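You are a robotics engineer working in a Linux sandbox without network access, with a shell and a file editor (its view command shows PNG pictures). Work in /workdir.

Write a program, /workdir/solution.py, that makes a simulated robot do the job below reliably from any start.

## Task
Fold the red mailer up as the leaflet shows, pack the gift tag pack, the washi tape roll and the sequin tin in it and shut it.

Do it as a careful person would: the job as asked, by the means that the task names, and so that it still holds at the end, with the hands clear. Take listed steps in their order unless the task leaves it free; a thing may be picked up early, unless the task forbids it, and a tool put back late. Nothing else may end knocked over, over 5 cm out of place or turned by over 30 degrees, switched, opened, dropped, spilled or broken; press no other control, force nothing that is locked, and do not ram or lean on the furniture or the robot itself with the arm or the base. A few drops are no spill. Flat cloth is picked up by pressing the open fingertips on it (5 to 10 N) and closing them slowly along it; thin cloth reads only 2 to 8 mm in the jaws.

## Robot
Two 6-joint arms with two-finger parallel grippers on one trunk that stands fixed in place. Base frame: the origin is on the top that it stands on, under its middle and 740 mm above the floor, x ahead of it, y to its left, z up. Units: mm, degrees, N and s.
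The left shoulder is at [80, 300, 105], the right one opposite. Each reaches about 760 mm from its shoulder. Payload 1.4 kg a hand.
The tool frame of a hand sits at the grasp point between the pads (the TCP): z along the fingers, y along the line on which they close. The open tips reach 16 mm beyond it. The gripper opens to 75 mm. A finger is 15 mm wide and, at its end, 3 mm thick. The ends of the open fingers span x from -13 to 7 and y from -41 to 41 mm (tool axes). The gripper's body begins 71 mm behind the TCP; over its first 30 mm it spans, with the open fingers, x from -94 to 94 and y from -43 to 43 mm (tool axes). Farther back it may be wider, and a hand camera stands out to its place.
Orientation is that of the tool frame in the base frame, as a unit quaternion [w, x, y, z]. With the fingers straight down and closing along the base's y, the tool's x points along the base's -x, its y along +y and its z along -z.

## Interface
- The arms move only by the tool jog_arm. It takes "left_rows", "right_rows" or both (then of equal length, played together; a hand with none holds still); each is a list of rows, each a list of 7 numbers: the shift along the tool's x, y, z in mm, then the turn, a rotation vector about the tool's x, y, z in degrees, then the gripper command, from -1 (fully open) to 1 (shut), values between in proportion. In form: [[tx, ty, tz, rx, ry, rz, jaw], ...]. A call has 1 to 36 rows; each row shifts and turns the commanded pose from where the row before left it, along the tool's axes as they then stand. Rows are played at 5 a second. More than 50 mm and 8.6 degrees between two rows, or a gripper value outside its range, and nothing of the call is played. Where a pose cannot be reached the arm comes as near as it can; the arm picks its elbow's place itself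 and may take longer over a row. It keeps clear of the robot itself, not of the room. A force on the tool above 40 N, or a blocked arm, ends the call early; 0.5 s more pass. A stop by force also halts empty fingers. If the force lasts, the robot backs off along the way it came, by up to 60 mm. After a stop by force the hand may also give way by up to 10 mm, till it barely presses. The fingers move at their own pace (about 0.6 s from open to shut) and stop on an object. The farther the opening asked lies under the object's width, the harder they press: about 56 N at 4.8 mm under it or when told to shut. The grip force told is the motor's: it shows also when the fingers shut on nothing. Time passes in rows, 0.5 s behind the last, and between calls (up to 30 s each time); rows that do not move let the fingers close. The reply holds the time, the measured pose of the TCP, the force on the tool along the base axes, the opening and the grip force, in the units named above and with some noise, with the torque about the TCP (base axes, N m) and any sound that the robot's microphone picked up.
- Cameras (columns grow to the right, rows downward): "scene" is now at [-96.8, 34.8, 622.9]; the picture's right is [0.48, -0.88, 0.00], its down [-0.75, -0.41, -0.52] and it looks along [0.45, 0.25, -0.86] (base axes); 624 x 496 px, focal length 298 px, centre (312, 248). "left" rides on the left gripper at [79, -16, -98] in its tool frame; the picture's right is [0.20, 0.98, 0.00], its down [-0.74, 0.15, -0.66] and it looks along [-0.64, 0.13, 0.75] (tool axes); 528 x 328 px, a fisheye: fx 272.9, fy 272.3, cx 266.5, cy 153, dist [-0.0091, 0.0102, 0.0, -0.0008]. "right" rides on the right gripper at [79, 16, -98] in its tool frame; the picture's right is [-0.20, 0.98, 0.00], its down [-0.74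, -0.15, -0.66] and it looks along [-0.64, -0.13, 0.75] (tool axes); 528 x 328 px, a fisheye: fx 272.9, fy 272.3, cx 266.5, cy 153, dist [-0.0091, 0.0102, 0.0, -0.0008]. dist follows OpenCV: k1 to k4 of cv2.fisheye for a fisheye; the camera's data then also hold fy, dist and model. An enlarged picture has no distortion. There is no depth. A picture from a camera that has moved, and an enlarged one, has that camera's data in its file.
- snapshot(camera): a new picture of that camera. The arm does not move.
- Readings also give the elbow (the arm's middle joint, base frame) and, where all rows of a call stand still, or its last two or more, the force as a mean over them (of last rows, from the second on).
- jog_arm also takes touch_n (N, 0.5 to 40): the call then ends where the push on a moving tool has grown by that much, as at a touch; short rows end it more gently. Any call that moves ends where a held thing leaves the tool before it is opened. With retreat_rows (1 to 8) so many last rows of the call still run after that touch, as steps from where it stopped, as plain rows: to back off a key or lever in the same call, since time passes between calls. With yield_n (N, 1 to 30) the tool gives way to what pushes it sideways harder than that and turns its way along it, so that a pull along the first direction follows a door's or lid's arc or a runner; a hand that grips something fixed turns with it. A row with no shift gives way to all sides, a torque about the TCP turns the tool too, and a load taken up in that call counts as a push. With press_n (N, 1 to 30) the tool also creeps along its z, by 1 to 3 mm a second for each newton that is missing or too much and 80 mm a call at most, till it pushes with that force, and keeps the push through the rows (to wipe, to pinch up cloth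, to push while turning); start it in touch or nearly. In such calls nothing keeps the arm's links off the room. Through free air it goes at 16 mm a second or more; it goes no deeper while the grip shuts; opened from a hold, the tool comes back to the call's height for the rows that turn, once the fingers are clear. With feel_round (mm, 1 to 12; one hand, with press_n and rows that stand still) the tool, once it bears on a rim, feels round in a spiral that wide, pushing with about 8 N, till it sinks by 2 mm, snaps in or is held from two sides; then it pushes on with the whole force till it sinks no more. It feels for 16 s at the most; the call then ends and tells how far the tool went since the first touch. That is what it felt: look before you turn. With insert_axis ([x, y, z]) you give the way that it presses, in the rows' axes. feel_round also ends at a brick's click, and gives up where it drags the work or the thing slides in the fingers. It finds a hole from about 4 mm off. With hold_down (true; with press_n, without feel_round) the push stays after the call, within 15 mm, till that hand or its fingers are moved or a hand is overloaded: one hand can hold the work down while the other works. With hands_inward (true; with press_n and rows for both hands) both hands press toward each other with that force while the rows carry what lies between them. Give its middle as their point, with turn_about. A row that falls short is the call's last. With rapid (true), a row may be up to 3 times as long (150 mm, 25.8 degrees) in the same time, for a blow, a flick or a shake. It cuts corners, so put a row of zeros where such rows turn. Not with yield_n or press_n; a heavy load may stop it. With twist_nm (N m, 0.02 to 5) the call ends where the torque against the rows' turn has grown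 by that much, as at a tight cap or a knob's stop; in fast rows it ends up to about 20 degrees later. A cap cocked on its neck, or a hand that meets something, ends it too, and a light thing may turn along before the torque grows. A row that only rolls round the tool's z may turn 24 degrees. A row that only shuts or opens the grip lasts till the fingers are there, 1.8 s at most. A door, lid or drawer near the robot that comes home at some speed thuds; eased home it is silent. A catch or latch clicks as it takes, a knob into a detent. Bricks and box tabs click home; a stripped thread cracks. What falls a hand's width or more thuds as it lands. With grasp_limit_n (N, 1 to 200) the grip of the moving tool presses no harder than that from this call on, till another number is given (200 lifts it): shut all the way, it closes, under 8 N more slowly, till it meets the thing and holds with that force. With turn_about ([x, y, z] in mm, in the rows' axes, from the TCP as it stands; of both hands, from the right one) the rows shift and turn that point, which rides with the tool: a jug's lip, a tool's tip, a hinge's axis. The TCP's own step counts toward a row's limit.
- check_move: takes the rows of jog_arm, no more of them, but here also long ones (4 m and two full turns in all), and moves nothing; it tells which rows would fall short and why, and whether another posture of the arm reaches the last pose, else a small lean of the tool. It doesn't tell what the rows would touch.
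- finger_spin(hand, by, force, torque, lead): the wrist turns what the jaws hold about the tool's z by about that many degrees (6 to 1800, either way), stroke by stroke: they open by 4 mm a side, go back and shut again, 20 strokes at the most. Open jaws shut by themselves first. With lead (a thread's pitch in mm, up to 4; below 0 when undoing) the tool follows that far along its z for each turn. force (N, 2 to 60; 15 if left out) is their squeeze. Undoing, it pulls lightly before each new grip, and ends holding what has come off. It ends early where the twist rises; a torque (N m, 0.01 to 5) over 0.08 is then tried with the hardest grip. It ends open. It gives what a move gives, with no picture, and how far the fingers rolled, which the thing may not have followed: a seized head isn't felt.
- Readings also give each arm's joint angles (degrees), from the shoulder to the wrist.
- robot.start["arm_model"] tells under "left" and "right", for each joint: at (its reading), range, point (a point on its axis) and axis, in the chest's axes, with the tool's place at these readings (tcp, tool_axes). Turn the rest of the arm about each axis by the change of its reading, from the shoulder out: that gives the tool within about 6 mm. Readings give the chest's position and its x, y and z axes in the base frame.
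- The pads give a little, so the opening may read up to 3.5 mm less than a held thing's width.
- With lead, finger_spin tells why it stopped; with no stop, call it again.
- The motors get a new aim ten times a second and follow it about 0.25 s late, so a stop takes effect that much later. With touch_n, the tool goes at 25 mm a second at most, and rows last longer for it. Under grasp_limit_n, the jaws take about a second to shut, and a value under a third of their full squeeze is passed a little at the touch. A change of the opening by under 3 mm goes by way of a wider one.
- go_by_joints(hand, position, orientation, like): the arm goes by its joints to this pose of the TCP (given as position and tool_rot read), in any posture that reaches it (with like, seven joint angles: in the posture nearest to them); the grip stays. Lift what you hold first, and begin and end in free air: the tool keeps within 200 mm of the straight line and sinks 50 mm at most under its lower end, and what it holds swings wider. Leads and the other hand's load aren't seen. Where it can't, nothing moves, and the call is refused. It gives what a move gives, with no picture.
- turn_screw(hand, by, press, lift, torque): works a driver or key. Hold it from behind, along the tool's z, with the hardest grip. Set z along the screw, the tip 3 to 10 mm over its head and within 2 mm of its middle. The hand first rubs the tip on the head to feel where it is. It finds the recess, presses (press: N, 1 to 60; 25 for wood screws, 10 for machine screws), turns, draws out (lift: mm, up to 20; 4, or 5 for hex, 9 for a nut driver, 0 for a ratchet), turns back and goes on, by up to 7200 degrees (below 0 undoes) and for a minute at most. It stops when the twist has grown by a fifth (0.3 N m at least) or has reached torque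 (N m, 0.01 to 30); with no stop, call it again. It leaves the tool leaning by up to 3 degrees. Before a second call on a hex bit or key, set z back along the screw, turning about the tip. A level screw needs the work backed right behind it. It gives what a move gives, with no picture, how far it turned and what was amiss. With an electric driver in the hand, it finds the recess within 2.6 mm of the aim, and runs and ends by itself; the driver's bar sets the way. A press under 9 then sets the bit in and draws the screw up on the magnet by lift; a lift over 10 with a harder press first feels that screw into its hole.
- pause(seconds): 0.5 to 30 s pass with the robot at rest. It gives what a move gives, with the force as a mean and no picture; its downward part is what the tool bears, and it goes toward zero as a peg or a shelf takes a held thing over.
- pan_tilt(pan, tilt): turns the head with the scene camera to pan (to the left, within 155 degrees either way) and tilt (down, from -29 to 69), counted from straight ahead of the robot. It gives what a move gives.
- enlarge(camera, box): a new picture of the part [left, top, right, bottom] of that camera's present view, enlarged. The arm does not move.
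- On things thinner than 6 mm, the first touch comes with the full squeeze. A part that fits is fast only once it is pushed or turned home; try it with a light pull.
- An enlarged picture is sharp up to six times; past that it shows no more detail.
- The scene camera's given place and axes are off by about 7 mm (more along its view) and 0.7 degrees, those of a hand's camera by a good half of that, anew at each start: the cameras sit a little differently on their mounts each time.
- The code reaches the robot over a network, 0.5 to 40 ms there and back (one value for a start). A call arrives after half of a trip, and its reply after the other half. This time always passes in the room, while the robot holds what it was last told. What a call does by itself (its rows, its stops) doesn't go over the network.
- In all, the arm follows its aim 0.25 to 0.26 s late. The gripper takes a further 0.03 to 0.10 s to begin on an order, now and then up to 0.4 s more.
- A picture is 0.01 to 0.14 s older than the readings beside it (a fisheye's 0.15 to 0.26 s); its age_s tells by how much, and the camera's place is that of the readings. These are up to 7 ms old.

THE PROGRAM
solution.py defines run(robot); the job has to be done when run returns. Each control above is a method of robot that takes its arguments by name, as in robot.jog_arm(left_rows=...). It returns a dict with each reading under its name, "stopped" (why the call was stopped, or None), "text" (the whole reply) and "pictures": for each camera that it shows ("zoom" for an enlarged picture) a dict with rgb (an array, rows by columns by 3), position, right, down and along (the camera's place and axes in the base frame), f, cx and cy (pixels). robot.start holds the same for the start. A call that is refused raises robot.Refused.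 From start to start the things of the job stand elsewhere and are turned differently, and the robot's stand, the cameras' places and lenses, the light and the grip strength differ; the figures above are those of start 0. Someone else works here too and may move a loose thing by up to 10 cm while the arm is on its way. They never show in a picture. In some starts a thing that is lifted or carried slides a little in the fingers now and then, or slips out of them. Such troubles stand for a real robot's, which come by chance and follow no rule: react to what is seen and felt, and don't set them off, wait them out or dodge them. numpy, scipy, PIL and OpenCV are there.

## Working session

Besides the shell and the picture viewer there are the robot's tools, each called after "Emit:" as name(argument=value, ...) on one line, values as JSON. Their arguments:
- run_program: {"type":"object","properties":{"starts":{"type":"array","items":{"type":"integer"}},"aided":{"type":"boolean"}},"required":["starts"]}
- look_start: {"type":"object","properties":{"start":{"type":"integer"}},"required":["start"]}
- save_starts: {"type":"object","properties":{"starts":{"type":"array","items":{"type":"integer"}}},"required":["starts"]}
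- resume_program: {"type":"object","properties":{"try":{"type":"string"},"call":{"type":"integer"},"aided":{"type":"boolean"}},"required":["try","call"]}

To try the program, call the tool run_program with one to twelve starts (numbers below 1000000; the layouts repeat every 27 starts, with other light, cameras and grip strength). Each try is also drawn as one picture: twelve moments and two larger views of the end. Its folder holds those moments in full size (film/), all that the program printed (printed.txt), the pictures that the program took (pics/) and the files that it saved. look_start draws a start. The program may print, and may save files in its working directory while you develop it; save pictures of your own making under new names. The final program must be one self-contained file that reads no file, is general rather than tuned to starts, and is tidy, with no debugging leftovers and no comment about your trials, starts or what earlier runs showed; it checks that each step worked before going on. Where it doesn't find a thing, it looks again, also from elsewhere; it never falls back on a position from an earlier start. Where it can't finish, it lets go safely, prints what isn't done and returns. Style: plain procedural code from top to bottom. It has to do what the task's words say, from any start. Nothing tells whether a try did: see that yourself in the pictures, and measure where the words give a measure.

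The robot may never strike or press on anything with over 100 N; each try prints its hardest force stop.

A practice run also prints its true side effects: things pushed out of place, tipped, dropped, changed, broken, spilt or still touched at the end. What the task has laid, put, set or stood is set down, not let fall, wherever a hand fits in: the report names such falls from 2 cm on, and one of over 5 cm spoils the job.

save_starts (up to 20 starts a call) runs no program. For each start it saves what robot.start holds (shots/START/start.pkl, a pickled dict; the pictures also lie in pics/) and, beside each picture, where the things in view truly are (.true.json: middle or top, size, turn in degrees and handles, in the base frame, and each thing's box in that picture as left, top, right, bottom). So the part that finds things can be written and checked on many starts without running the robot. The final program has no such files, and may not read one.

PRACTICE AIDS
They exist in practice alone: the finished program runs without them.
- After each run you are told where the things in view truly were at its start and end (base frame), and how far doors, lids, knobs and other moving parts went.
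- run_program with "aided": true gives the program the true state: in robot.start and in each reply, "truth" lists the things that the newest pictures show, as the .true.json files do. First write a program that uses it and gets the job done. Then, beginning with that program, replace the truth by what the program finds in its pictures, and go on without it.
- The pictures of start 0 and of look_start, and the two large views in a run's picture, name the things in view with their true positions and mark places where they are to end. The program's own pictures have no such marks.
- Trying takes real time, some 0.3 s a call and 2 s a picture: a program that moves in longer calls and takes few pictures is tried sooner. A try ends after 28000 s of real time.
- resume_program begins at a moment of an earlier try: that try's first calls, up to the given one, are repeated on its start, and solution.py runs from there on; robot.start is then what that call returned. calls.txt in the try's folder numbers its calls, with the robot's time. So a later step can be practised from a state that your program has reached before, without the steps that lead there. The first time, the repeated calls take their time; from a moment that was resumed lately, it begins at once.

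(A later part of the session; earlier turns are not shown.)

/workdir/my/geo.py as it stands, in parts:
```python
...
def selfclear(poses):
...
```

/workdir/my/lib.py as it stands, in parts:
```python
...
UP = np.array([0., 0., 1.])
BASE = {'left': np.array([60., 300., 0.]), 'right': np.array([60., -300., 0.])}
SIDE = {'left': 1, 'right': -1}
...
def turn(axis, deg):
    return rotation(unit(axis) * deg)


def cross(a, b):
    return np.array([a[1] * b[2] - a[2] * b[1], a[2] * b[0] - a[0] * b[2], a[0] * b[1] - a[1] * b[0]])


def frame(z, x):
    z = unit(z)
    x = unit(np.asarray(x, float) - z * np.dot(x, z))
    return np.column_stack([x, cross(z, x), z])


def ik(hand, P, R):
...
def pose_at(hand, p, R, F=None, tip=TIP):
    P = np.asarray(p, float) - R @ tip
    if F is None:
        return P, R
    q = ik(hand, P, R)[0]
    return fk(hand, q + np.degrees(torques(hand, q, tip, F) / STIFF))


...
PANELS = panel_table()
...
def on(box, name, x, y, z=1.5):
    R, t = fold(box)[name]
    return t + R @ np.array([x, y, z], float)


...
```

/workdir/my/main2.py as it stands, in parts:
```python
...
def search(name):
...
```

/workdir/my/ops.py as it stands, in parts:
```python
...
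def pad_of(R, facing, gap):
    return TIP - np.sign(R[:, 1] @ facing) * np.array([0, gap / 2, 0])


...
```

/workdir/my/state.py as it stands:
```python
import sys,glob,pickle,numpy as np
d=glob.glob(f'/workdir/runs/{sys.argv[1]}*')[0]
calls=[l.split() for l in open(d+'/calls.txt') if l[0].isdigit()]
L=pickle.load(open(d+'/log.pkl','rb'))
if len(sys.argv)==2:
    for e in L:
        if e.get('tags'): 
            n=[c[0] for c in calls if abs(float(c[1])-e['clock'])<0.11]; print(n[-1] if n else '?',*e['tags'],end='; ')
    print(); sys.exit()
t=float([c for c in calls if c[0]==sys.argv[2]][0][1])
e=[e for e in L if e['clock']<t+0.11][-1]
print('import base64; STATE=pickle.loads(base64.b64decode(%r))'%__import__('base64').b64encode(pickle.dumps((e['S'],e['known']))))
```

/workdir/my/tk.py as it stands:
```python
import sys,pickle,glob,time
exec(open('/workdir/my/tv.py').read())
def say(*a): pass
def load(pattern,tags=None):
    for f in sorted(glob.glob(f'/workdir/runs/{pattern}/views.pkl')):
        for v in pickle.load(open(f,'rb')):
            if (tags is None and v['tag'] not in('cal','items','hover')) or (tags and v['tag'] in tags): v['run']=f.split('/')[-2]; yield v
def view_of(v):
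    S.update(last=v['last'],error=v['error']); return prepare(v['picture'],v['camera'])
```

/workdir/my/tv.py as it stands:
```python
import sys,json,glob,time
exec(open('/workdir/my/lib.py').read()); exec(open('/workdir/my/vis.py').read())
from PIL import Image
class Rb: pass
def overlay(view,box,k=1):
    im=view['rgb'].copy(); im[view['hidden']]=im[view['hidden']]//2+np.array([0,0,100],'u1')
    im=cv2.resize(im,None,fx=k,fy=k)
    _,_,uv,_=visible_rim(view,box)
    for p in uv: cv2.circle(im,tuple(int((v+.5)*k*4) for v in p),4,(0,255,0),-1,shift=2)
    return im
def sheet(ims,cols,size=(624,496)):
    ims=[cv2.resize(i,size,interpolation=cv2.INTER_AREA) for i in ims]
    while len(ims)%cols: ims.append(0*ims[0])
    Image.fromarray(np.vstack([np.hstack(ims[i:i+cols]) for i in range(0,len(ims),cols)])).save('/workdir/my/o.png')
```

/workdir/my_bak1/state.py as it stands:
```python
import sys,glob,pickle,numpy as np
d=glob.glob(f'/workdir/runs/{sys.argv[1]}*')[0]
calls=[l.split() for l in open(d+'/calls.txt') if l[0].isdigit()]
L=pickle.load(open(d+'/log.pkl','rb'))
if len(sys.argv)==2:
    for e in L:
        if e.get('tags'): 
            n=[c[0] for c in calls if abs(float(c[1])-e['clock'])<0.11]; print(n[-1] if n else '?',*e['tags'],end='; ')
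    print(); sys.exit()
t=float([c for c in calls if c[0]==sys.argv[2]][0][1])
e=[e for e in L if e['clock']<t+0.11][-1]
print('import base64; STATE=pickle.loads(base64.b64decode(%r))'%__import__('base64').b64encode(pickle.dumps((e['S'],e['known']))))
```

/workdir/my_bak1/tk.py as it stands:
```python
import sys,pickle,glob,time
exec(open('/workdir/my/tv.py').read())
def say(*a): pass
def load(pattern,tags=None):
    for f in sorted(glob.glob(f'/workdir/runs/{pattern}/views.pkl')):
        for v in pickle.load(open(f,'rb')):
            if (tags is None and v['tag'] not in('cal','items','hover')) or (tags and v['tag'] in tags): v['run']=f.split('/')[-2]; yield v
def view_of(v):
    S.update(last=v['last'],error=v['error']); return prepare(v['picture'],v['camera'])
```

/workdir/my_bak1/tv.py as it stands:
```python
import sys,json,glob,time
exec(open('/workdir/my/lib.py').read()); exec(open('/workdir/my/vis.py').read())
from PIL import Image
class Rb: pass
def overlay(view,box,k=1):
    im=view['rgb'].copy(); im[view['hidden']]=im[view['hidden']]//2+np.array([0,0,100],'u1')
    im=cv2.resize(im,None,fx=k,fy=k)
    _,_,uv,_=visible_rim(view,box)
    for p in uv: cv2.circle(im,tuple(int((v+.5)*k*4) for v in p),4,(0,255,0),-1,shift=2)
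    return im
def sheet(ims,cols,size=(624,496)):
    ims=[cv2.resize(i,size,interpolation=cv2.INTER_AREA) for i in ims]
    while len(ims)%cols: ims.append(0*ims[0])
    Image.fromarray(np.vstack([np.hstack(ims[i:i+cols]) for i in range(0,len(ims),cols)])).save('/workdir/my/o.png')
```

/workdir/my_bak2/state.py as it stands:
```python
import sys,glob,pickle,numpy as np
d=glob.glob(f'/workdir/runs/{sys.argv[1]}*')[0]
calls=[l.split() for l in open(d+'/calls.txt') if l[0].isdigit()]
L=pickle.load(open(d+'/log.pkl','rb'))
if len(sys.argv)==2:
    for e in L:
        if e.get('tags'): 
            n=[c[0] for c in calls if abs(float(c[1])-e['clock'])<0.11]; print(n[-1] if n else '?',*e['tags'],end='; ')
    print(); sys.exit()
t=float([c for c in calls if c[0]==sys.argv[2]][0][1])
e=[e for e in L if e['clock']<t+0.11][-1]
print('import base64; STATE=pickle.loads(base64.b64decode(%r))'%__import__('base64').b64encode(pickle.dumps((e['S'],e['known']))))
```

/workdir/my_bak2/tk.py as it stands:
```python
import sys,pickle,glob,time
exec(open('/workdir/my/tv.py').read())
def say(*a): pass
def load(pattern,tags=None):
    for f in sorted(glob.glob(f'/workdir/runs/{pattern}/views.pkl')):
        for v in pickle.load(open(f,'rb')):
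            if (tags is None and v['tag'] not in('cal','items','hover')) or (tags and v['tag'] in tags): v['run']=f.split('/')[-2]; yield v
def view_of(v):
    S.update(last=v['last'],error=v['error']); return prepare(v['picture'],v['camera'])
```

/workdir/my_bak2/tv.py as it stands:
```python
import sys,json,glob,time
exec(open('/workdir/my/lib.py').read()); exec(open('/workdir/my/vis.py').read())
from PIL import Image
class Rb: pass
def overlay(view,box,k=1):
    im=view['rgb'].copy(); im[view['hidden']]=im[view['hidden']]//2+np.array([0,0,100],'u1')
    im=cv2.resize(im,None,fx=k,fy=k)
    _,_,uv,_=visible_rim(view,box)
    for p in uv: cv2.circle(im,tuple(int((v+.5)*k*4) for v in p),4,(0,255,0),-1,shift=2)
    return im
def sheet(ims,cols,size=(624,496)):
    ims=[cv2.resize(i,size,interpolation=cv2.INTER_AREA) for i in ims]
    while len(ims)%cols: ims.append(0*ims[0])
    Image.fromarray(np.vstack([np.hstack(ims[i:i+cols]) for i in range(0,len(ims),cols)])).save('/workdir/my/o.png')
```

```bash
cd /workdir && for s in 20 26 18; do f=runs/078_start$s/lines.txt; echo == $s; awk '/^dwell/{p=NR} p&&NR<p+14' $f | cut -c1-130 | head -13; grep -B3 -m1 ^dwell $f | head -3| cut -c1-130; done; python3 my/state.py 078_start20 | cut -c1-1500
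```

```text
== 20
dwell l 16,17,33 F 1,8,13 w0 (264,-81,-2) F37 B146 L-12 be+-27 be--27
free l 10,183,64 F -0,-1,-1 w0 (264,-81,-2) F37 B138 T-14 be+-27 be--13
LOOK raise_back (263,-77,-2) F39 B88 mis488  | err be-+13 be++13
astride r -23,-82,14 F -1,0,2 w75 (262,-79,-2) F37 B86 be+-13 be--13
closing r -23,-64,19 F -1,1,6 w2 (263,-83,-2) F84 B81 be+-13 be--13
gripped r -24,-61,35 F -1,-2,0 w2 (262,-84,-3) F81 B81 be+-13 be--13 tilt7
carried r -24,-61,37 F -0,2,1 w2 (274,-61,311) F80 B81 be+-13 be--13 tilt8
left r -22,-95,70 F 0,-0,-0 w75 (281,-56,311) F48 B78 be+-13 be--13
LOOK turn_blank (282,-54,311) F48 B79 mis650  | err be-+13 be++13
astride r 24,-76,23 F 1,0,1 w75 (281,-56,311) F48 B78 be+-13 be--13
closing r 23,-65,28 F 0,0,4 w3 (285,-52,312) F84 B77 be+-13 be--13
gripped r 24,-63,37 F 1,-1,1 w3 (281,-55,311) F83 B78 be+-13 be--13 tilt4
carried r 23,-63,39 F 3,-1,1 w3 (271,-3,269) F83 B78 be+-13 be--13 tilt5
over l 17,24,44 F -2,3,4 w0 (264,-81,-2) F37 B134
over l 17,21,40 F -1,7,8 w0 (264,-81,-2) F37 B138 L-5 be+-7 be--7
over l 16,18,35 F 1,8,13 w0 (264,-81,-2) F37 B144 L-10 be+-18 be--18
== 26
dwell r -14,16,34 F 0,5,12 w0 (264,86,181) F37 B145 L-11 be+-24 be--24
free r -13,183,64 F -0,-1,-1 w0 (264,86,181) F37 B130 L7 be+-11 be--24
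LOOK raise_back (261,86,182) F38 B88 mis507  | err
astride l 26,-84,15 F -0,0,1 w75 (262,86,182) F39 B85 be+-11 be--11
closing l 27,-63,19 F 1,0,5 w3 (263,93,182) F84 B80 be+-11 be--11
gripped l 27,-60,35 F -0,-1,0 w3 (262,93,183) F81 B80 be+-11 be--11 tilt8
carried l 27,-61,37 F 1,0,1 w3 (274,61,228) F80 B80 be+-11 be--11 tilt9
left l 27,-96,72 F 1,-2,-1 w75 (284,53,228) F49 B78 be+-11 be--11
LOOK turn_blank (284,53,228) F50 B79 mis387  | err
astride l -24,-77,24 F -1,0,0 w75 (284,53,228) F49 B78 be+-11 be--11
closing l -21,-65,28 F 1,1,4 w2 (287,51,227) F85 B77 be+-11 be--11
gripped l -23,-63,38 F -0,-0,0 w2 (284,53,228) F83 B77 be+-11 be--11 tilt4
carried l -22,-62,42 F -1,0,2 w2 (270,3,271) F83 B77 be+-11 be--11 tilt6
over r -15,24,44 F 1,3,3 w0 (264,86,181) F37 B133
over r -15,20,39 F -1,4,9 w0 (264,86,181) F37 B138 L-5 be+-6 be--6
over r -14,18,35 F 1,8,14 w0 (264,86,181) F37 B143 L-8 be+-17 be--17
== 18
dwell l 18,16,35 F -1,5,11 w0 (264,-78,-1) F39 B143 L-12 T-7 be+-18 be--18
free l 13,184,66 F 1,0,-1 w0 (264,-78,-1) F39 B83 T-7 be+-7 be--7
LOOK raise_back (262,-78,-1) F41 B82 mis206  | err
astride r -22,-82,17 F -1,0,2 w75 (262,-78,-2) F39 B83 be+-7 be--7
closing r -23,-83,23 F -0,1,7 w20 (262,-69,-2) F59 B79 be+-7 be--7
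gripped r -23,-61,37 F -1,-0,1 w2 (262,-83,-2) F84 B77 be+-7 be--7 tilt4
carried r -25,-62,40 F 0,1,1 w2 (279,-62,312) F83 B77 be+-7 be--7 tilt5
left r -24,-102,70 F 1,0,-2 w75 (288,-56,311) F47 B76 be+-7 be--7
LOOK turn_blank (288,-54,311) F48 B75 mis172  | err
astride r 23,-75,23 F 1,-1,1 w75 (288,-56,311) F47 B76 be+-7 be--7
closing r 22,-79,28 F 0,-0,7 w15 (297,-48,312) F65 B75 be+-7 be--7
gripped r 22,-63,39 F 0,-0,1 w3 (288,-55,312) F84 B74 be+-7 be--7 tilt3
carried r 21,-62,42 F 1,1,1 w3 (270,-3,270) F83 B75 be+-7 be--7 tilt4
over l 18,24,46 F -1,2,2 w0 (264,-78,-1) F39 B131
over l 18,20,40 F -1,6,9 w0 (264,-78,-1) F39 B137 L-5 be+-4 be--4
over l 17,17,36 F -0,6,11 w0 (264,-78,-1) F39 B141 L-10 T-6 be+-13 be--13
8 touch; 9 slid; 18 touch; 19 slid; 28 touch; 29 slid; 83 calibrated; 88 abut; 89 anchored; 90 squeezed; 91 flip; 92 flip; 94 flipped; 96 L:raise_front; 100 abut; 101 anchored; 102 squeezed; 104 flipped; 106 L:raise_front; 111 abut; 112 anchored; 113 squeezed; 114 flip; 115 flip; 117 flipped; 119 L:raise_front; 124 abut; 125 anchored; 126 squeezed; 127 flip; 128 flip; 129 flip; 130 flip; 134 flipped; 136 L:raise_front; 140 astride; 141 closing; 143 gripped; 146 carried; 148 left; 151 L:turn_blank sideways; 156 abut; 157 anchored; 158 squeezed; 159 flip; 160 flip; 161 flip; 162 flip; 166 flipped; 168 L:raise_back; 174 hold L:bend_back; 177 level; 178 under; 180 pinched; 181 arc; 182 arc; 183 arc; 187 off L:bend_back; 188 low; 189 lifted; 190 down; 191 over; 192 over; 193 over; 194 over; 195 over; 196 over; 197 dwell; 198 free; 203 L:raise_back; 207 astride; 208 closing; 210 gripped; 213 carried; 215 left; 218 L:turn_blank; 222 astride; 223 closing; 225 gripped; 228 carried; 230 left; 233 L:turn_blank benched; 236 astride; 243 held L:steady_front; 246 by; 247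 ear; 248 ear; 249 ear; 250 5s; 253 free L:turn_in_ear; 256 by; 257 ear; 258 ear; 259 ear; 260 5s; 263 free L:turn_in_ear; 269 L:ears; 272 astride; 279 held L:steady_front; 282 by; 283 ear; 284 ear; 285 ear; 286 5s; 289 free L:turn_in_ear; 292 by; 293 ear; 294 ear; 295 ear; 296 5s; 299 free L:turn_in_ear ears; 301 behind; 303 square; 305 free L:erect_side; 309 tilted; 310 under; 311 upright; 312 roll; 313 roll; 314 roll; 31
```

```bash
cd /workdir && cat > my/e26.py <<'E'
exec(open('/workdir/my/tk.py').read())
ims=[]
import pickle
r=pickle.load(open('/workdir/shots/15/start.pkl','rb'))
ims.append(r['pictures']['scene']['rgb'])
vs=[v for v in load('078_start20',['raise_back'])]
ims.append(vs[-1]['picture']['rgb'])
import os
p=sorted(glob.glob('/workdir/runs/078_start15/pics/*left.png'))
print(len(p),[os.path.basename(x) for x in p[7:13]])
for x in p[7:11]: ims.append(np.array(Image.open(x).convert('RGB')))
sheet(ims,3,(560,400))
E
python3 my/e26.py
```

```text
28 ['043_left.png', '367_left.png', '370_left.png', '373_left.png', '376_left.png', '396_left.png']
```

View /workdir/my/o.png

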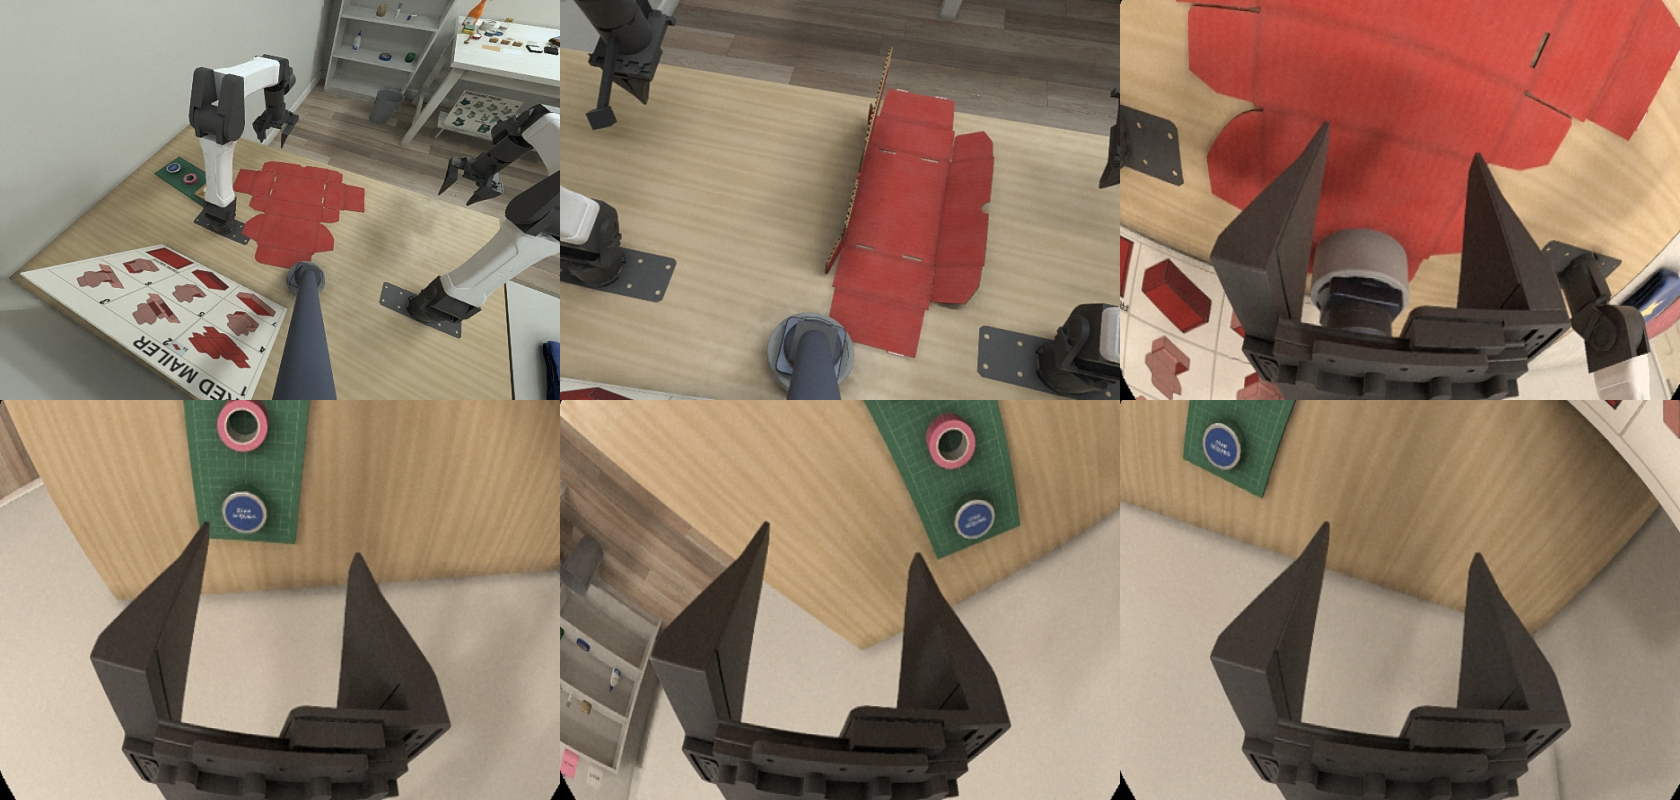

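```bash
cd /workdir && for s in 16 19 23; do echo "== $s"; grep -E '^(blank|touch|slid|flip|abut|anch|squeezed|LOOK raise_|STOP|SETB|UNRE)' runs/078_start$s/lines.txt | cut -c1-100 | awk '/^abut [lr] -?[0-9]*,3/ {exit} {print}' | head -$([ $s = 23 ] && echo 44 || echo 26); done; grep -h "^free.*be" runs/078_start{15,19,20,22,26}/lines.txt | grep -o "B[0-9].*" | tr '\n' '|' | cut -c1-900
```

```text
== 16
blank (321,192,103)  1.03 -35.00 true (312,201,103) 
touch l -11,-7,4 F -0,-1,10 w0 (312,201,103) 
slid l -64,22,5 F 5,0,4 w0 (272,79,95) 
blank (280,76,95)  0.99 -18.00 true (272,79,95) 
touch l -4,-7,4 F -2,-1,11 w0 (272,79,95) 
slid l -47,11,6 F 5,1,6 w0 (248,8,90) 
blank (256,-1,89)  0.92 -61.00 true (247,8,90) 
flip slack 13.823666250612163 [ 0.  0. -1.]
abut l 31,-132,3 F -1,-6,6 w75 (248,8,90) 
anchored l 31,-60,4 F 1,1,18 w74 (248,8,90) 
squeezed l 32,-64,4 F -1,-1,20 w60 (252,8,89) 
flip l 34,-60,3 F -2,-6,23 w60 (252,8,89) F12
flip l 34,-58,3 F -2,-3,25 w60 (252,8,89) F27
flip l 35,-48,-7 F -0,-0,20 w26 (254,8,89) F9
flipped l 35,-62,36 F 0,-0,-2 w75 (246,8,89) F9
LOOK raise_front (245,9,89) F9 mis194  | err
flip slack 14.10741896884332 [ 0.  0. -1.]
abut l 32,-131,3 F 0,-6,5 w75 (246,8,89) F9
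anchored l 32,-60,7 F 1,2,18 w75 (246,8,89) F9
squeezed l 31,-68,4 F 1,-0,19 w55 (253,8,89) F4
flip l 32,-64,5 F -2,-4,24 w55 (253,8,89) F18
flip l 34,-62,5 F -1,-4,24 w55 (253,8,89) F32
flip l 34,-61,6 F -0,-3,24 w55 (253,8,89) F46
flip l 34,-59,6 F -1,-2,24 w55 (253,8,89) F60
flipped l 33,-58,38 F 0,1,-1 w75 (252,8,89) F24
LOOK raise_front (252,9,89) F23 mis211  | err
== 19
blank (269,145,63)  0.91 131.00 true (276,162,63) 
touch l -19,-2,4 F -0,-1,12 w0 (276,162,63) 
slid l -98,-38,5 F 3,4,4 w0 (272,53,57) 
blank (266,37,57)  1.00 241.00 true (272,53,57) 
flip slack 12.192493267501334 [ 0.  0. -1.]
abut l 30,-131,2 F -0,-5,6 w75 (272,54,57) 
anchored l 30,-59,5 F 1,1,19 w75 (272,54,57) 
squeezed l 30,-71,3 F 1,-1,18 w54 (274,53,57) 
flip l 30,-56,-1 F 2,-1,22 w34 (275,52,57) 
flipped l 31,-68,44 F 0,2,-0 w75 (268,55,57) 
LOOK raise_front (268,55,58)  mis186  | err
flip slack 12.85602834575532 [ 0.  0. -1.]
abut l 30,-131,2 F 0,-4,5 w75 (268,55,57) 
anchored l 30,-60,7 F 3,5,17 w74 (268,55,57) 
squeezed l 30,-83,3 F 2,-1,19 w42 (270,54,57) 
UNREACH left 4 5 (array([-36.8,  48.1,  52.3,  91. ,   2.9, -94.1]), np.float64(-2.965425696960722))
STOP None ['row 5 (row 5: joint 4 at its end (1 is at the shoulder); short by 7.0 mm and 0.0 degrees
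flipped l 29,-71,39 F 1,-0,-1 w75 (267,56,57) 
UNREACH left 0 18 (array([-34.7,  44.7,  55.7,  89.5,   2.7, -88.9]), np.float64(-1.5306858727710022
LOOK raise_front (267,56,57)  mis199  | err
flip slack 13.007071782942177 [ 0.  0. -1.]
abut l 30,-131,2 F 1,-5,4 w75 (267,56,57) 
anchored l 30,-59,3 F 1,-4,20 w75 (267,56,57) 
squeezed l 30,-60,3 F 0,-2,19 w66 (268,55,57) 
flip l 30,-54,1 F 2,-4,24 w65 (268,55,57) F13
flip l 29,-50,-5 F 3,-3,22 w52 (267,56,57) F5
== 23
blank (292,101,53)  1.02 102.00 true (293,93,53) 
touch l 6,5,4 F 0,-2,11 w0 (293,93,53) 
slid l -66,-21,4 F 2,2,4 w0 (259,0,47) 
blank (258,8,47)  1.02 113.00 true (259,-1,47) 
flip slack 4.58111596843726 [-0.1 -0.1 -1. ]
UNREACH left 16 17 (array([-41.3,  53.3,  44.9,  89. ,  -5.8, -88.6]), np.float64(-0.990995647111574
STOP None ['row 17 (row 17: joint 4 at its end (1 is at the shoulder); short by 12.0 mm and 2.0 degr
abut l 29,-133,3 F 1,-7,5 w75 (266,1,47) 
anchored l 30,-61,6 F 0,4,18 w75 (266,1,47) 
squeezed l 29,-76,3 F 1,-1,18 w50 (269,-1,47) 
flip l 30,-61,-1 F 1,-2,23 w31 (270,-2,47) 
UNREACH left 5 6 (array([-43.6,  59.6,  30.3,  96.7,  -0.7, -89.2]), np.float64(-8.665039518349346))
STOP None ['row 4 (row 4: joint 4 at its end (1 is at the shoulder); short by 10.0 mm and 0.0 degree
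flipped l 27,-74,19 F -0,5,-2 w75 (261,2,47) 
UNREACH left 0 17 (array([-41. ,  55.2,  35.3,  94.8,  -0.7, -84. ]), np.float64(-6.810631832655048)
LOOK raise_front (261,1,47)  mis266  | err
flip slack 4.341139354206874 [ 0.  0. -1.]
UNREACH left 17 18 (array([-44. ,  52.2,  45.7,  89.2,  -0.1, -91.2]), np.float64(-1.153432485276283
abut l 30,-132,1 F 2,-4,11 w75 (261,2,47) 
anchored l 31,-60,6 F 2,4,25 w74 (261,2,47) 
squeezed l 30,-83,1 F 2,-0,24 w41 (263,-0,47) 
UNREACH left 1 4 (array([-45.1,  64.5,  31.8,  95.4,   3. , -92.2]), np.float64(-7.364651893414035))
STOP None ['row 2 (row 2: joint 4 at its end (1 is at the shoulder); short by 10.0 mm and 0.0 degree
UNREACH left 4 5 (array([-45.1,  69. ,  13.8, 108.9,   3. , -92.2]), np.float64(-21.581368283977664)
STOP None ['row 1 (row 1: joint 4 at its end (1 is at the shoulder); short by 4.0 mm and 0.0 degrees
flipped l 30,-60,16 F 3,-0,14 w74 (260,3,47) 
UNREACH left 0 20 (array([-42.9,  64.9,  18.8, 106.7,   2.8, -87.6]), np.float64(-18.72372840870338)
LOOK raise_front (259,20,52)  mis247  | err
flip slack 9.036677699735648 [ 0.  0. -1.]
abut l 74,-91,1 F 7,3,26 w74 (261,-17,47) 
STOP stopped in row 8 (left hand): the arm was blocked (hand on something outside); the commanded po
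SETBACK flip stopped in row 8 (left hand): the arm was blocked (hand on something outside); the comm
LOOK raise_front (260,-17,48)  mis280  | err
flip slack 4.625969505303885 [-0.1 -0.2 -1. ]
UNREACH left 16 17 (array([-41.1,  55.4,  42.6,  89.2, -11.9, -89. ]), np.float64(-1.201001796626471
abut l 31,-132,3 F 1,-6,6 w75 (260,-16,47) 
anchored l 32,-60,6 F 1,3,18 w74 (260,-16,47) 
squeezed l 32,-77,3 F 2,-1,20 w48 (262,-19,47) 
UNREACH left 2 5 (array([-43.2,  65.8,  30.4,  94.2,  -6.2, -90.2]), np.float64(-6.176602350980417))
STOP None ['row 3 (row 3: joint 4 at its end (1 is at the shoulder); short by 17.0 mm and 0.0 degree
UNREACH left 4 5 (array([-43.3,  69.5,  13.8, 107.1,  -6.2, -90.3]), np.float64(-21.301100278730345)
STOP None ['row 2 (row 2: joint 4 at its end (1 is at the shoulder); short by 12.0 mm and 2.0 degree
flipped l 30,-76,10 F 1,-1,7 w75 (259,-16,48) 
UNREACH left 0 20 (array([-41.2,  65.3,  18.8, 105. ,  -5.9, -85.8]), np.float64(-16.99212195490803)
B87 T-4 be+-13 be--13|B77 be+-13 fe-98 be--13|B71 be+-13 fe-98 be-82|B73 fe+99 be+-13 fe-98 be-82|B66 fe+99 be+79 fe-98 be-82|B88 fe+99 be+79 fe-98 be-82|B86 be+-12 be--12|B76 T-3 be+-12 fe-96 be--12|B68 T-3 be+-12 fe-96 be-82|B72 T-3 fe+96 be+-11 fe-96 be-82|B69 T-3 fe+96 be+86 fe-96 be-82|B86 T-3 fe+96 be+86 fe-96 be-82|B91 T-3 fe-96 be-82|B138 T-14 be+-27 be--13|B77 be+-13 fe-97 be--13|B70 be+-13 fe-97 be-80|B72 fe+98 be+-12 fe-97 be-80|B64 fe+98 be+78 fe-97 be-79|B87 fe+98 be+78 fe-97 be-79|B87 T-4 be+-13 be--13|B77 be+-13 fe-96 be--13|B70 be+-13 fe-96 be-82|B73 fe+97 be+-13 fe-96 be-82|B64 fe+97 be+79 fe-96 be-82|B88 fe+97 be+79 fe-96 be-82|B130 L7 be+-11 be--24|B76 be+-11 fe-98 be--11|B69 be+-11 fe-98 be-81|B72 fe+96 be+-10 fe-98 be-80|B70 fe+96 be+88 fe-98 be-80|B86 fe+96 be+87 fe-98 be-80|
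```

```bash
cd /workdir && cat > my/fl.py <<'E'
import sys,glob,re
for d in sorted(sum([glob.glob(f'/workdir/runs/{p}') for p in sys.argv[1].split(',')],[])):
    out=[];cur=None
    for l in open(d+'/lines.txt'):
        w=l.split()
        if not w: continue
        if w[0]=='abut': cur=dict(k='T' if float(w[2].split(',')[1])>0 else 'F',h=w[1],top=0,stop=''); cur['yaw']=re.search(r'\(.*,(.*)\)',l)[1]
        if cur is None: continue
        g=lambda k:int((re.search(r' %s(-?\d+)'%k,l.split(')')[-1]) or [0,0])[1])
        if w[0]=='anchored': cur['z']=w[2].split(',')[2]; cur['a0']=g(cur['k'])
        if w[0]=='squeezed': cur['w']=w[5]
        if w[0]=='flip' and w[1] in 'lr': cur['top']=max(cur['top'],g(cur['k']))
        if w[0]=='STOP': cur['stop']='!' if 'blocked' in l else 'u'
        if w[0]=='flipped': out.append('%s%s z%s %s %d>%d>%d%s'%(cur['k'],cur['h'],cur.get('z'),cur.get('w'),cur.get('a0',0),cur['top'],g(cur['k']),cur['stop'])); y=cur['yaw'] if cur['k']=='F' else y; cur=None
    print(d.split('/')[-1][:3],d.split('start')[-1],y,' | '.join(out))
E
python3 my/fl.py '07[78]_start*'
```

```text
077 0 101 Fr z3 w60 0>53>20 | Tr z4 w64 0>30>16
077 1 93 Fr z5 w60 0>53>18 | Tr z5 w63 0>43>15
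077 10 50 Fl z3 w62 0>18>14! | Fl z3 w60 14>30>21! | Tl z4 w64 0>43>16
077 11 107 Fr z0 w62 0>52>20 | Tr z2 w62 0>29>12
077 13 115 Fr z4 w59 0>17>12! | Fr z4 w63 12>31>22! | Tr z5 w62 0>28>11
077 14 111 Fr z3 w60 0>53>17 | Fr z3 w59 17>71>34 | Tr z4 w64 0>30>9 | Tr z5 w59 9>52>21
077 2 80 Fl z4 w62 0>53>18 | Tl z5 w64 0>43>16
077 3 86 Fl z4 w64 0>53>19 | Tl z5 w63 0>43>15
077 4 61 Fl z4 w56 0>18>9! | Fl z3 w61 9>27>15! | Fl z3 w61 14>33>23! | Tl z3 w63 0>30>12
077 5 55 Fl z3 w57 0>18>11! | Fl z3 w61 10>28>20! | Tl z3 w62 0>43>15
077 6 95 Fr z4 w62 0>53>20 | Tr z5 w62 0>28>11
077 9 54 Fl z2 w73 0>0>0 | Fl z4 w58 0>18>12! | Fl z4 w60 12>29>18! | Tl z4 w62 0>0>0 | Tl z3 w62 0>13>0 | Tl z4 w64 0>13>3 | Tl z4 w62 3>44>18
078 15 94 Fr z3 w61 0>55>25 | Tr z4 w55 0>42>17
078 16 89 Fl z4 w60 0>27>9 | Fl z7 w55 9>60>24 | Tl z6 w58 0>42>17
078 17 103 Fr z6 w53 0>27>6 | Fr z7 w53 6>57>22 | Tr z4 w59 0>31>9
078 18 62 Fl z2 w56 0>55>21 | Tl z2 w59 0>43>19
078 19 58 Fl z5 w54 0>0>0 | Fl z7 w42 0>0>0u | Fl z3 w66 0>13>6! | Fl z5 w56 6>29>12! | Fl z7 w52 12>35>16! | Fl z3 w62 16>57>34! | Tl z4 w54 0>43>16
078 20 78 Fl z5 w57 0>13>0 | Fl z7 w45 0>0>0u | Fl z3 w64 0>12>5 | Fl z5 w58 5>57>24 | Tl z5 w56 0>42>16
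078 21 92 Fr z5 w60 0>54>25 | Tr z6 w59 0>43>19
078 22 103 Fr z4 w56 0>13>0 | Fr z7 w46 0>0>0u | Fr z4 w59 0>55>21 | Tr z6 w59 0>42>16
078 23 45 Fl z6 w50 0>0>0u | Fl z6 w41 0>0>0u | Fl z6 w48 0>0>0u | Fl z3 w67 0>27>8 | Fl z4 w62 8>37>21!
078 24 56 Fl z4 w55 0>27>7! | Fl z6 w56 7>35>15! | Fl z1 w70 16>43>25! | Tl z5 w56 0>42>19
078 25 107 Fr z4 w59 0>41>23! | Tr z5 w55 0>42>16
078 26 97 Fr z4 w59 0>26>8 | Fr z6 w54 8>60>23 | Tr z5 w59 0>42>16
```

```bash
cd /workdir && cat > my/e27.py <<'E'
exec(open('/workdir/my/lib.py').read()); exec(open('/workdir/my/ops.py').read())
import sys; sys.path.insert(0,'/workdir/my'); import geo
def best(hand,box,flap,x,deg):
    _, hinge, d, outline = PANELS[flap]
    edge = on({**box, flap: 0}, flap, x, d[1] * (outline @ d).max(), 0) * [1, 1, 0]
    inward = -turn(UP, box['yaw']) @ d
    tipped = lambda a, R: turn(cross(UP, inward), a) @ R
    p = edge + 68 * inward + 3 * UP
    out=[]
    for aside in (0, 6, -6, 12, -12, 18, -18):
        for s in (1,-1):
            R=turn(inward, aside) @ frame(-UP, s * cross(UP, inward)); an=pad_of(R,-inward,64)
            sl=min(ik(hand,*pose_at(hand,p+h*UP,tipped(a,R),F,an))[1] for a,h,F in [(-7,35,None),(-4,0,-20*UP),(deg/2,40,None),(deg,0,-20*UP)])
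            df=max(np.abs(ik(hand,*pose_at(hand,p,tipped(a,R),-20*UP,an))[0]-ik(hand,*pose_at(hand,p,tipped(a,R),None,an))[0]).max() for a in (0,deg/2,deg))
            dp=max(np.linalg.norm(pose_at(hand,p,tipped(a,R),-20*UP,an)[0]-pose_at(hand,p,tipped(a,R),None,an)[0]) for a in (0,deg/2,deg))
            cl=min(geo.selfclear({hand:pose_at(hand,p,tipped(a,R),None,an)})[1] for a in (0,deg))
            out.append((min(sl,4)-abs(aside)/100+sl/1000,sl,aside,df,dp,cl))
    return 'sl%.0f a%d df%.1f dp%.0f cl%d'%max(out)[1:]
for yaw in (45,60,75,90,105,120):
    box=dict(x=250,y=10,yaw=yaw)
    print(yaw,*[h[0]+' '+best(h,box,'front',30*SIDE[h],52)+' |' for h in BASE])
print(best('left',dict(x=267,y=-90,yaw=0),'tuck',25,40))
E
python3 my/e27.py
```

```text
45 l sl5 a0 df20.8 dp176 cl183 | r sl17 a0 df13.6 dp74 cl139 |
60 l sl10 a0 df21.5 dp181 cl170 | r sl20 a0 df10.8 dp69 cl141 |
75 l sl9 a0 df10.2 dp106 cl142 | r sl15 a0 df12.0 dp72 cl137 |
90 l sl13 a0 df11.2 dp84 cl140 | r sl10 a0 df11.3 dp85 cl136 |
105 l sl17 a0 df12.0 dp70 cl142 | r sl5 a0 df9.7 dp107 cl137 |
120 l sl21 a0 df11.0 dp66 cl144 | r sl7 a0 df21.4 dp183 cl183 |
sl14 a0 df14.8 dp68 cl128
```

```bash
cd /workdir && grep -h "STOP None" runs/078_start23/lines.txt | head -2; python3 - <<'E'
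import pickle
L=pickle.load(open('/workdir/runs/078_start23/log.pkl','rb'))
print([k for e in L for k in e['r'] if 'reach' in k][:1], list(L[-1]['r']))
E
grep -h "STOP None\|UNREACH" runs/078_start{15,16,17,18,20,21,22,24,25,26}/lines.txt | cut -c1-110 | sed 's/[0-9.]\+/N/g' | sort | uniq -c | sort -rn | head; for s in 15 16 18 19 20 21 22 26; do echo "== $s"; grep -A2 "STOP\|UNREACH" runs/078_start$s/lines.txt | grep -v "^--" | cut -c1-120 | tail -n 6; done | head -60
```

```text
STOP None ['row 17 (row 17: joint 4 at its end (1 is at the shoulder); short by 12.0 mm and 2.0 degrees)']
STOP None ['row 4 (row 4: joint 4 at its end (1 is at the shoulder); short by 10.0 mm and 0.0 degrees)']
['left hand out of reach, approached as far as the arm can'] ['stopped', 'clock', 'left_position', 'left_tool_rot', 'left_ft_force', 'left_wrist_torque', 'left_width', 'left_finger_force', 'left_joint angles', 'left_elbow', 'right_position', 'right_tool_rot', 'right_ft_force', 'right_wrist_torque', 'right_width', 'right_finger_force', 'right_joint angles', 'right_elbow', "left joints allow a turn about the tool's z of", "right joints allow a turn about the tool's z of", 'chest position', 'chest axes', 'head pan, tilt', 'stops so far']
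      4 UNREACH right N N (array([ N,  N,  N,  N,   N, -N]), npNfloatN(-N))
      3 STOP None ['row N (row N: joint N at its end (N is at the shoulder); short by N mm and N degrees)']
      2 UNREACH left N N (array([-N,  N,  N,  N,  -N,  N]), npNfloatN(-N))
      2 STOP None ["row N (row N: the arm would meet the robot's body; short by N mm and N degrees)"]
      1 UNREACH right N N (array([ N,  N,  N ,  N ,   N, -N ]), npNfloatN(-N))
== 15
STOP None ["row 7 (row 7: the arm would meet the robot's body; short by 11.0 mm and 0.0 degrees)"]
LOOK turn_blank (283,51,229) F50 B80 mis523  | err be-+13 be++13
astride l -23,-75,24 F 0,1,1 w75 (282,51,229) F49 B79 be+-13 be--13
== 16
STOP stopped in row 2 (left hand): the held thing left the tool; the commanded pose is now the measured one []
lower l 40,-50,107 F -2,-4,1 w41 (272,-14,250) F89 B91 L55 T102 w+92 w-92
lower l 41,-52,84 F 2,-2,3 w41 (272,-14,250) F89 B91 L66 T109 w+92 w-92
== 18
STOP stopped in row 8 (left hand): the held thing left the tool; the commanded pose is now the measured one []
enter l 40,-17,92 F 0,-0,1 w40 (270,-14,247) F89 B91 L72 T115 w+92 w-91
enter l 37,-20,86 F -0,-1,2 w43 (268,-12,247) F87 B91 L77 T99 w+92 w-91
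== 19
STOP stopped in row 6 (left hand): the arm was blocked; the commanded pose is now the measured one []
flipped l 31,-47,30 F -1,0,-2 w74 (259,54,59) F34
LOOK raise_front (259,53,60) F42 mis233  | err F+7
STOP None ["row 7 (row 7: the arm would meet the robot's body; short by 12.0 mm and 0.0 degrees)"]
LOOK turn_blank (280,-57,312) F45 B77 mis566  | err
astride r 21,-78,21 F -1,1,1 w75 (280,-59,311) F44 B78 T-3 be+-12 be--12
== 20
UNREACH left 0 14 (array([-42.1,  49.8,  45.5,  91.2,  -4.5,  52.5]), np.float64(-3.236600183652712))
LOOK raise_front (260,5,78)  mis115  | err
flip slack 8.631224011464766 [ 0.  0. -1.]
STOP stopped in row 6 (left hand): the held thing left the tool; the commanded pose is now the measured one []
enter l 40,-13,94 F 1,0,3 w37 (267,-12,251) F89 B91 L71 T124 w+93 w-91
enter l 38,-18,88 F -2,-1,1 w42 (267,-12,251) F88 B91 L76 T102 w+93 w-91
== 21
STOP stopped in row 2 (left hand): the held thing left the tool; the commanded pose is now the measured one []
lower l 39,-48,106 F -1,-3,3 w41 (269,-17,250) F89 B91 L55 T104 w+92 w-93
lower l 40,-50,85 F 1,-3,2 w41 (269,-17,250) F89 B91 L66 T109 w+92 w-93
== 22
STOP stopped in row 5 (left hand): the held thing left the tool; the commanded pose is now the measured one []
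lower l 41,-40,133 F -2,-6,2 w41 (269,-15,252) F89 B91 L40 T101 w+93 w-92
lower l 41,-39,109 F -0,-3,3 w41 (269,-15,252) F89 B91 L48 T120 w+93 w-92
STOP stopped in row 6 (left hand): the held thing left the tool; the commanded pose is now the measured one []
enter l 42,-8,99 F 2,2,3 w40 (267,-12,251) F89 B91 L64 T128 w+93 w-92
enter l 41,-8,92 F -1,-2,3 w41 (263,-8,250) F89 B91 L71 T124 w+93 w-92
== 26
STOP stopped in row 1 (left hand): the held thing left the tool; the commanded pose is now the measured one []
STOP stopped in row 3 (left hand): the held thing left the tool; the commanded pose is now the measured one []
lower l 41,-37,109 F 0,-2,3 w40 (267,-15,249) F89 B91 L48 T120 w+92 w-93
lower l 43,-34,88 F 1,-2,4 w41 (267,-15,249) F89 B91 L55 T132 w+92 w-93
```

```bash
cd /workdir && for s in 19 22; do echo "== $s"; tail -n 21 runs/078_start$s/lines.txt | cut -c1-110; done; grep -E "^(HOVER|down|gripped \[|ITEM|SETB|spot|STOP)" runs/078_start22/lines.txt | sed -n 1,40p | cut -c1-130 | grep -v "^down [lr] -\?1[0-9],9"
```

```text
== 19
LOOK bend_tuck (283,-16,270) F89 T54 B86 w+93 w-93 mis0  | err
held r 46,-60,39 F -0,0,8 w2 (263,-12,252) F89 B84 T51 w+92 w-93
LOOK wings (265,-11,252) F89 T51 B84 w+93 w-93 mis476  | err
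behind r 42,72,38 F -0,4,-1 w0 (262,-12,251) F89 B84 T51 w+92 w-93
LOOK close_lid (263,-11,251) F90 T51 B85 w+93 w-93 mis0  | err
over l 36,73,227 F -1,-0,-2 w60 (262,-12,251) F89 B84 T57 w+92 w-93
lower l 39,5,201 F 2,2,3 w60 (262,-12,251) F89 B85 L9 T77 w+92 w-93
lower l 39,-27,174 F 1,1,2 w60 (262,-12,251) F89 B91 L16 T87 w+92 w-93
lower l 39,-49,152 F 1,2,4 w60 (262,-12,251) F89 B91 L27 T88 w+92 w-93
lower l 38,-44,144 F -0,1,6 w52 (261,-12,251) F89 B91 L31 T94 w+92 w-93
lower l 38,-37,134 F -2,-3,4 w41 (265,-14,251) F89 B91 L39 T104 w+92 w-93
lower l 39,-42,107 F 0,-2,3 w41 (267,-14,251) F89 B91 L52 T115 w+92 w-93
lower l 39,-43,82 F 2,-2,3 w41 (269,-14,250) F89 B91 L64 T124 w+92 w-93
enter l 38,-13,90 F 1,-1,4 w40 (270,-12,250) F89 B91 L73 T122 w+92 w-93
enter l 37,-15,82 F -1,-2,3 w42 (270,-10,250) F89 B91 L79 T112 w+92 w-93
enter l 36,-7,77 F -1,-1,1 w57 (268,-9,249) F84 B91 L83 T94 w+92 w-93
enter l 33,6,74 F -1,0,3 w72 (259,-7,247) F84 B91 L84 T94 w+92 w-93
shut l 35,5,72 F 0,2,17 w72 (259,-7,247) F84 B91 L86 T93 w+92 w-93
off l 32,-38,85 F -2,-1,-1 w72 (258,-7,247) F84 B91 L86 T92 w+92 w-93
squared l 43,-64,66 F -2,-8,10 w0 (275,-13,254) F90 B91 L86 T93 w+92 w-93
LOOK close (266,-9,250) F91 T90 B90 L94 w+93 w-93 mis48  | err L+8
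== 22
LOOK wings (265,-13,252) F90 T52 B85 w+93 w-93 mis162  | err
behind r 47,70,37 F -1,4,-0 w0 (265,-13,252) F90 B84 T52 w+93 w-92
LOOK close_lid (263,-13,252) F91 T52 B84 w+93 w-93 mis111  | err
over l 41,74,228 F 0,1,-0 w60 (265,-13,252) F90 B84 T55 w+93 w-92
lower l 41,5,198 F 0,2,2 w60 (265,-13,252) F90 B86 L9 T78 w+93 w-92
lower l 40,-26,175 F 0,2,2 w60 (265,-13,252) F89 B91 L16 T86 w+93 w-92
lower l 40,-54,147 F 2,2,3 w60 (265,-13,252) F89 B91 L31 T86 w+93 w-92
lower l 40,-49,141 F 0,0,4 w52 (264,-13,252) F89 B91 L35 T91 w+93 w-92
STOP stopped in row 5 (left hand): the held thing left the tool; the commanded pose is now the measured one []
lower l 41,-40,133 F -2,-6,2 w41 (269,-15,252) F89 B91 L40 T101 w+93 w-92
lower l 41,-39,109 F -0,-3,3 w41 (269,-15,252) F89 B91 L48 T120 w+93 w-92
lower l 42,-35,90 F 1,-1,3 w41 (269,-15,252) F89 B91 L54 T131 w+93 w-92
STOP stopped in row 6 (left hand): the held thing left the tool; the commanded pose is now the measured one []
enter l 42,-8,99 F 2,2,3 w40 (267,-12,251) F89 B91 L64 T128 w+93 w-92
enter l 41,-8,92 F -1,-2,3 w41 (263,-8,250) F89 B91 L71 T124 w+93 w-92
enter l 40,-8,83 F -1,-0,0 w58 (263,-8,250) F88 B91 L78 T99 w+93 w-92
enter l 39,-8,77 F -1,-1,1 w72 (261,-7,249) F88 B91 L83 T95 w+93 w-92
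shut l 39,-9,67 F 2,0,12 w72 (260,-7,249) F88 B91 L91 T88 w+93 w-92
off l 39,-46,88 F 0,-1,-1 w72 (260,-7,249) F88 B91 L91 T89 w+93 w-92
squared l 43,-66,48 F -1,-3,-1 w0 (270,-9,251) F88 B91 L91 T89 w+93 w-92
LOOK close (267,-8,250) F89 T90 B91 L93 w+93 w-93 mis50  | err
spot gift tag pack 0.83 [430. 559.   9.] 246 (array([425., 554.,  14.]), -115.0, 0)
spot washi tape roll 0.31 [472. 569.   9.] None (array([345., 596.,  14.]), -118.0, 0)
spot sequin tin 0.07 [-70. -24.   9.] None (array([265., 638.,  14.]), -118.0, 0)
STOP None ['row 4 (row 4: joint 4 at its end (1 is at the shoulder); short by 9.0 mm and 0.0 degrees)']
STOP stopped in row 1 (right hand): the force on the tool passed its limit at 40 N (the readings are from after the stop); the com
SETBACK flip stopped in row 1 (right hand): the force on the tool passed its limit at 40 N (the readings are from after the stop);
STOP None ['row 3 (row 3: joint 4 at its end (1 is at the shoulder); short by 20.0 mm and 0.0 degrees)']
HOVER gift tag pack 0.90 [429. 553.   9.] 246 (array([424.1, 552.6,  14. ]), -115.0, 0)
down [432.7 555.6  13.8] [ 1.3 -1.5  4.1]
gripped [431.7 555.8  14.1] 49.0
down l -19,-5,9 F 1,-1,8 w49 (279,-4,270) F90 B86
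ITEM gift tag pack [-46.  -9.  11.] 0
spot gift tag pack 0.61 [267.  44.   9.] 180 (array([270.9,  44.3,  11. ]), 175.0, 0)
spot washi tape roll 0.67 [349. 590.   9.] None (array([344. , 594.4,  14. ]), -118.0, 0)
spot sequin tin 0.26 [ -26. -460.    9.] None (array([264.9, 636.3,  14. ]), -118.0, 0)
HOVER washi tape roll 0.85 [352. 594.   9.] None (array([344. , 594.4,  14. ]), -118.0, 0)
down [364.8 605.6  29. ] [-1.  -0.9  4.8]
gripped [354.6 597.4  30.3] 0.0
SETBACK fetch nothing in the fingers
spot gift tag pack 0.61 [267.  44.   9.] 180 (array([270.9,  44.3,  11. ]), 175.0, 0)
spot washi tape roll 0.68 [383. 589.   9.] None (array([379. , 593.5,  14. ]), -118.0, 0)
spot sequin tin 0.27 [ -26. -460.    9.] None (array([264.9, 636.3,  14. ]), -118.0, 0)
HOVER washi tape roll 0.87 [387. 593.   9.] None (array([379. , 593.5,  14. ]), -118.0, 0)
down [392.2 597.6  13.8] [-0.4 -0.2  4.4]
gripped [389.6 595.9  14.2] 44.8
down l 13,28,10 F -1,-0,5 w45 (280,-2,270) F90 B86
ITEM washi tape roll [12. 18. 11.] 0
spot gift tag pack 0.60 [266.  50.   9.] 180 (array([268.9,  49.3,  11. ]), 177.0, 0)
spot washi tape roll 0.47 [296. -13.   9.] None (array([298. , -13.6,  11. ]), -158.0, 0)
spot sequin tin 0.27 [ -26. -460.    9.] None (array([264.9, 636.3,  14. ]), -118.0, 0)
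spot gift tag pack 0.35 [510. 539.   9.] 180 (array([268.9,  49.3,  11. ]), 177.0, 0)
spot washi tape roll 0.23 [-97. 486.   9.] None (array([298. , -13.6,  11. ]), -158.0, 0)
spot sequin tin 0.23 [272. 636.   9.] None (array([264.9, 636.3,  14. ]), -118.0, 0)
spot gift tag pack 0.27 [487. 237.   9.] 8 (array([268.9,  49.3,  11. ]), 177.0, 0)
spot washi tape roll 0.28 [257. 670.   9.] None (array([298. , -13.6,  11. ]), -158.0, 0)
spot sequin tin 0.70 [272. 634.   9.] None (array([264.9, 636.3,  14. ]), -118.0, 0)
HOVER sequin tin 0.85 [272. 636.   9.] None (array([264.9, 636.3,  14. ]), -118.0, 0)
down [272.2 636.6  12.3] [-0.8  1.3  6.9]
gripped [272.1 636.6  12.7] 48.6
```

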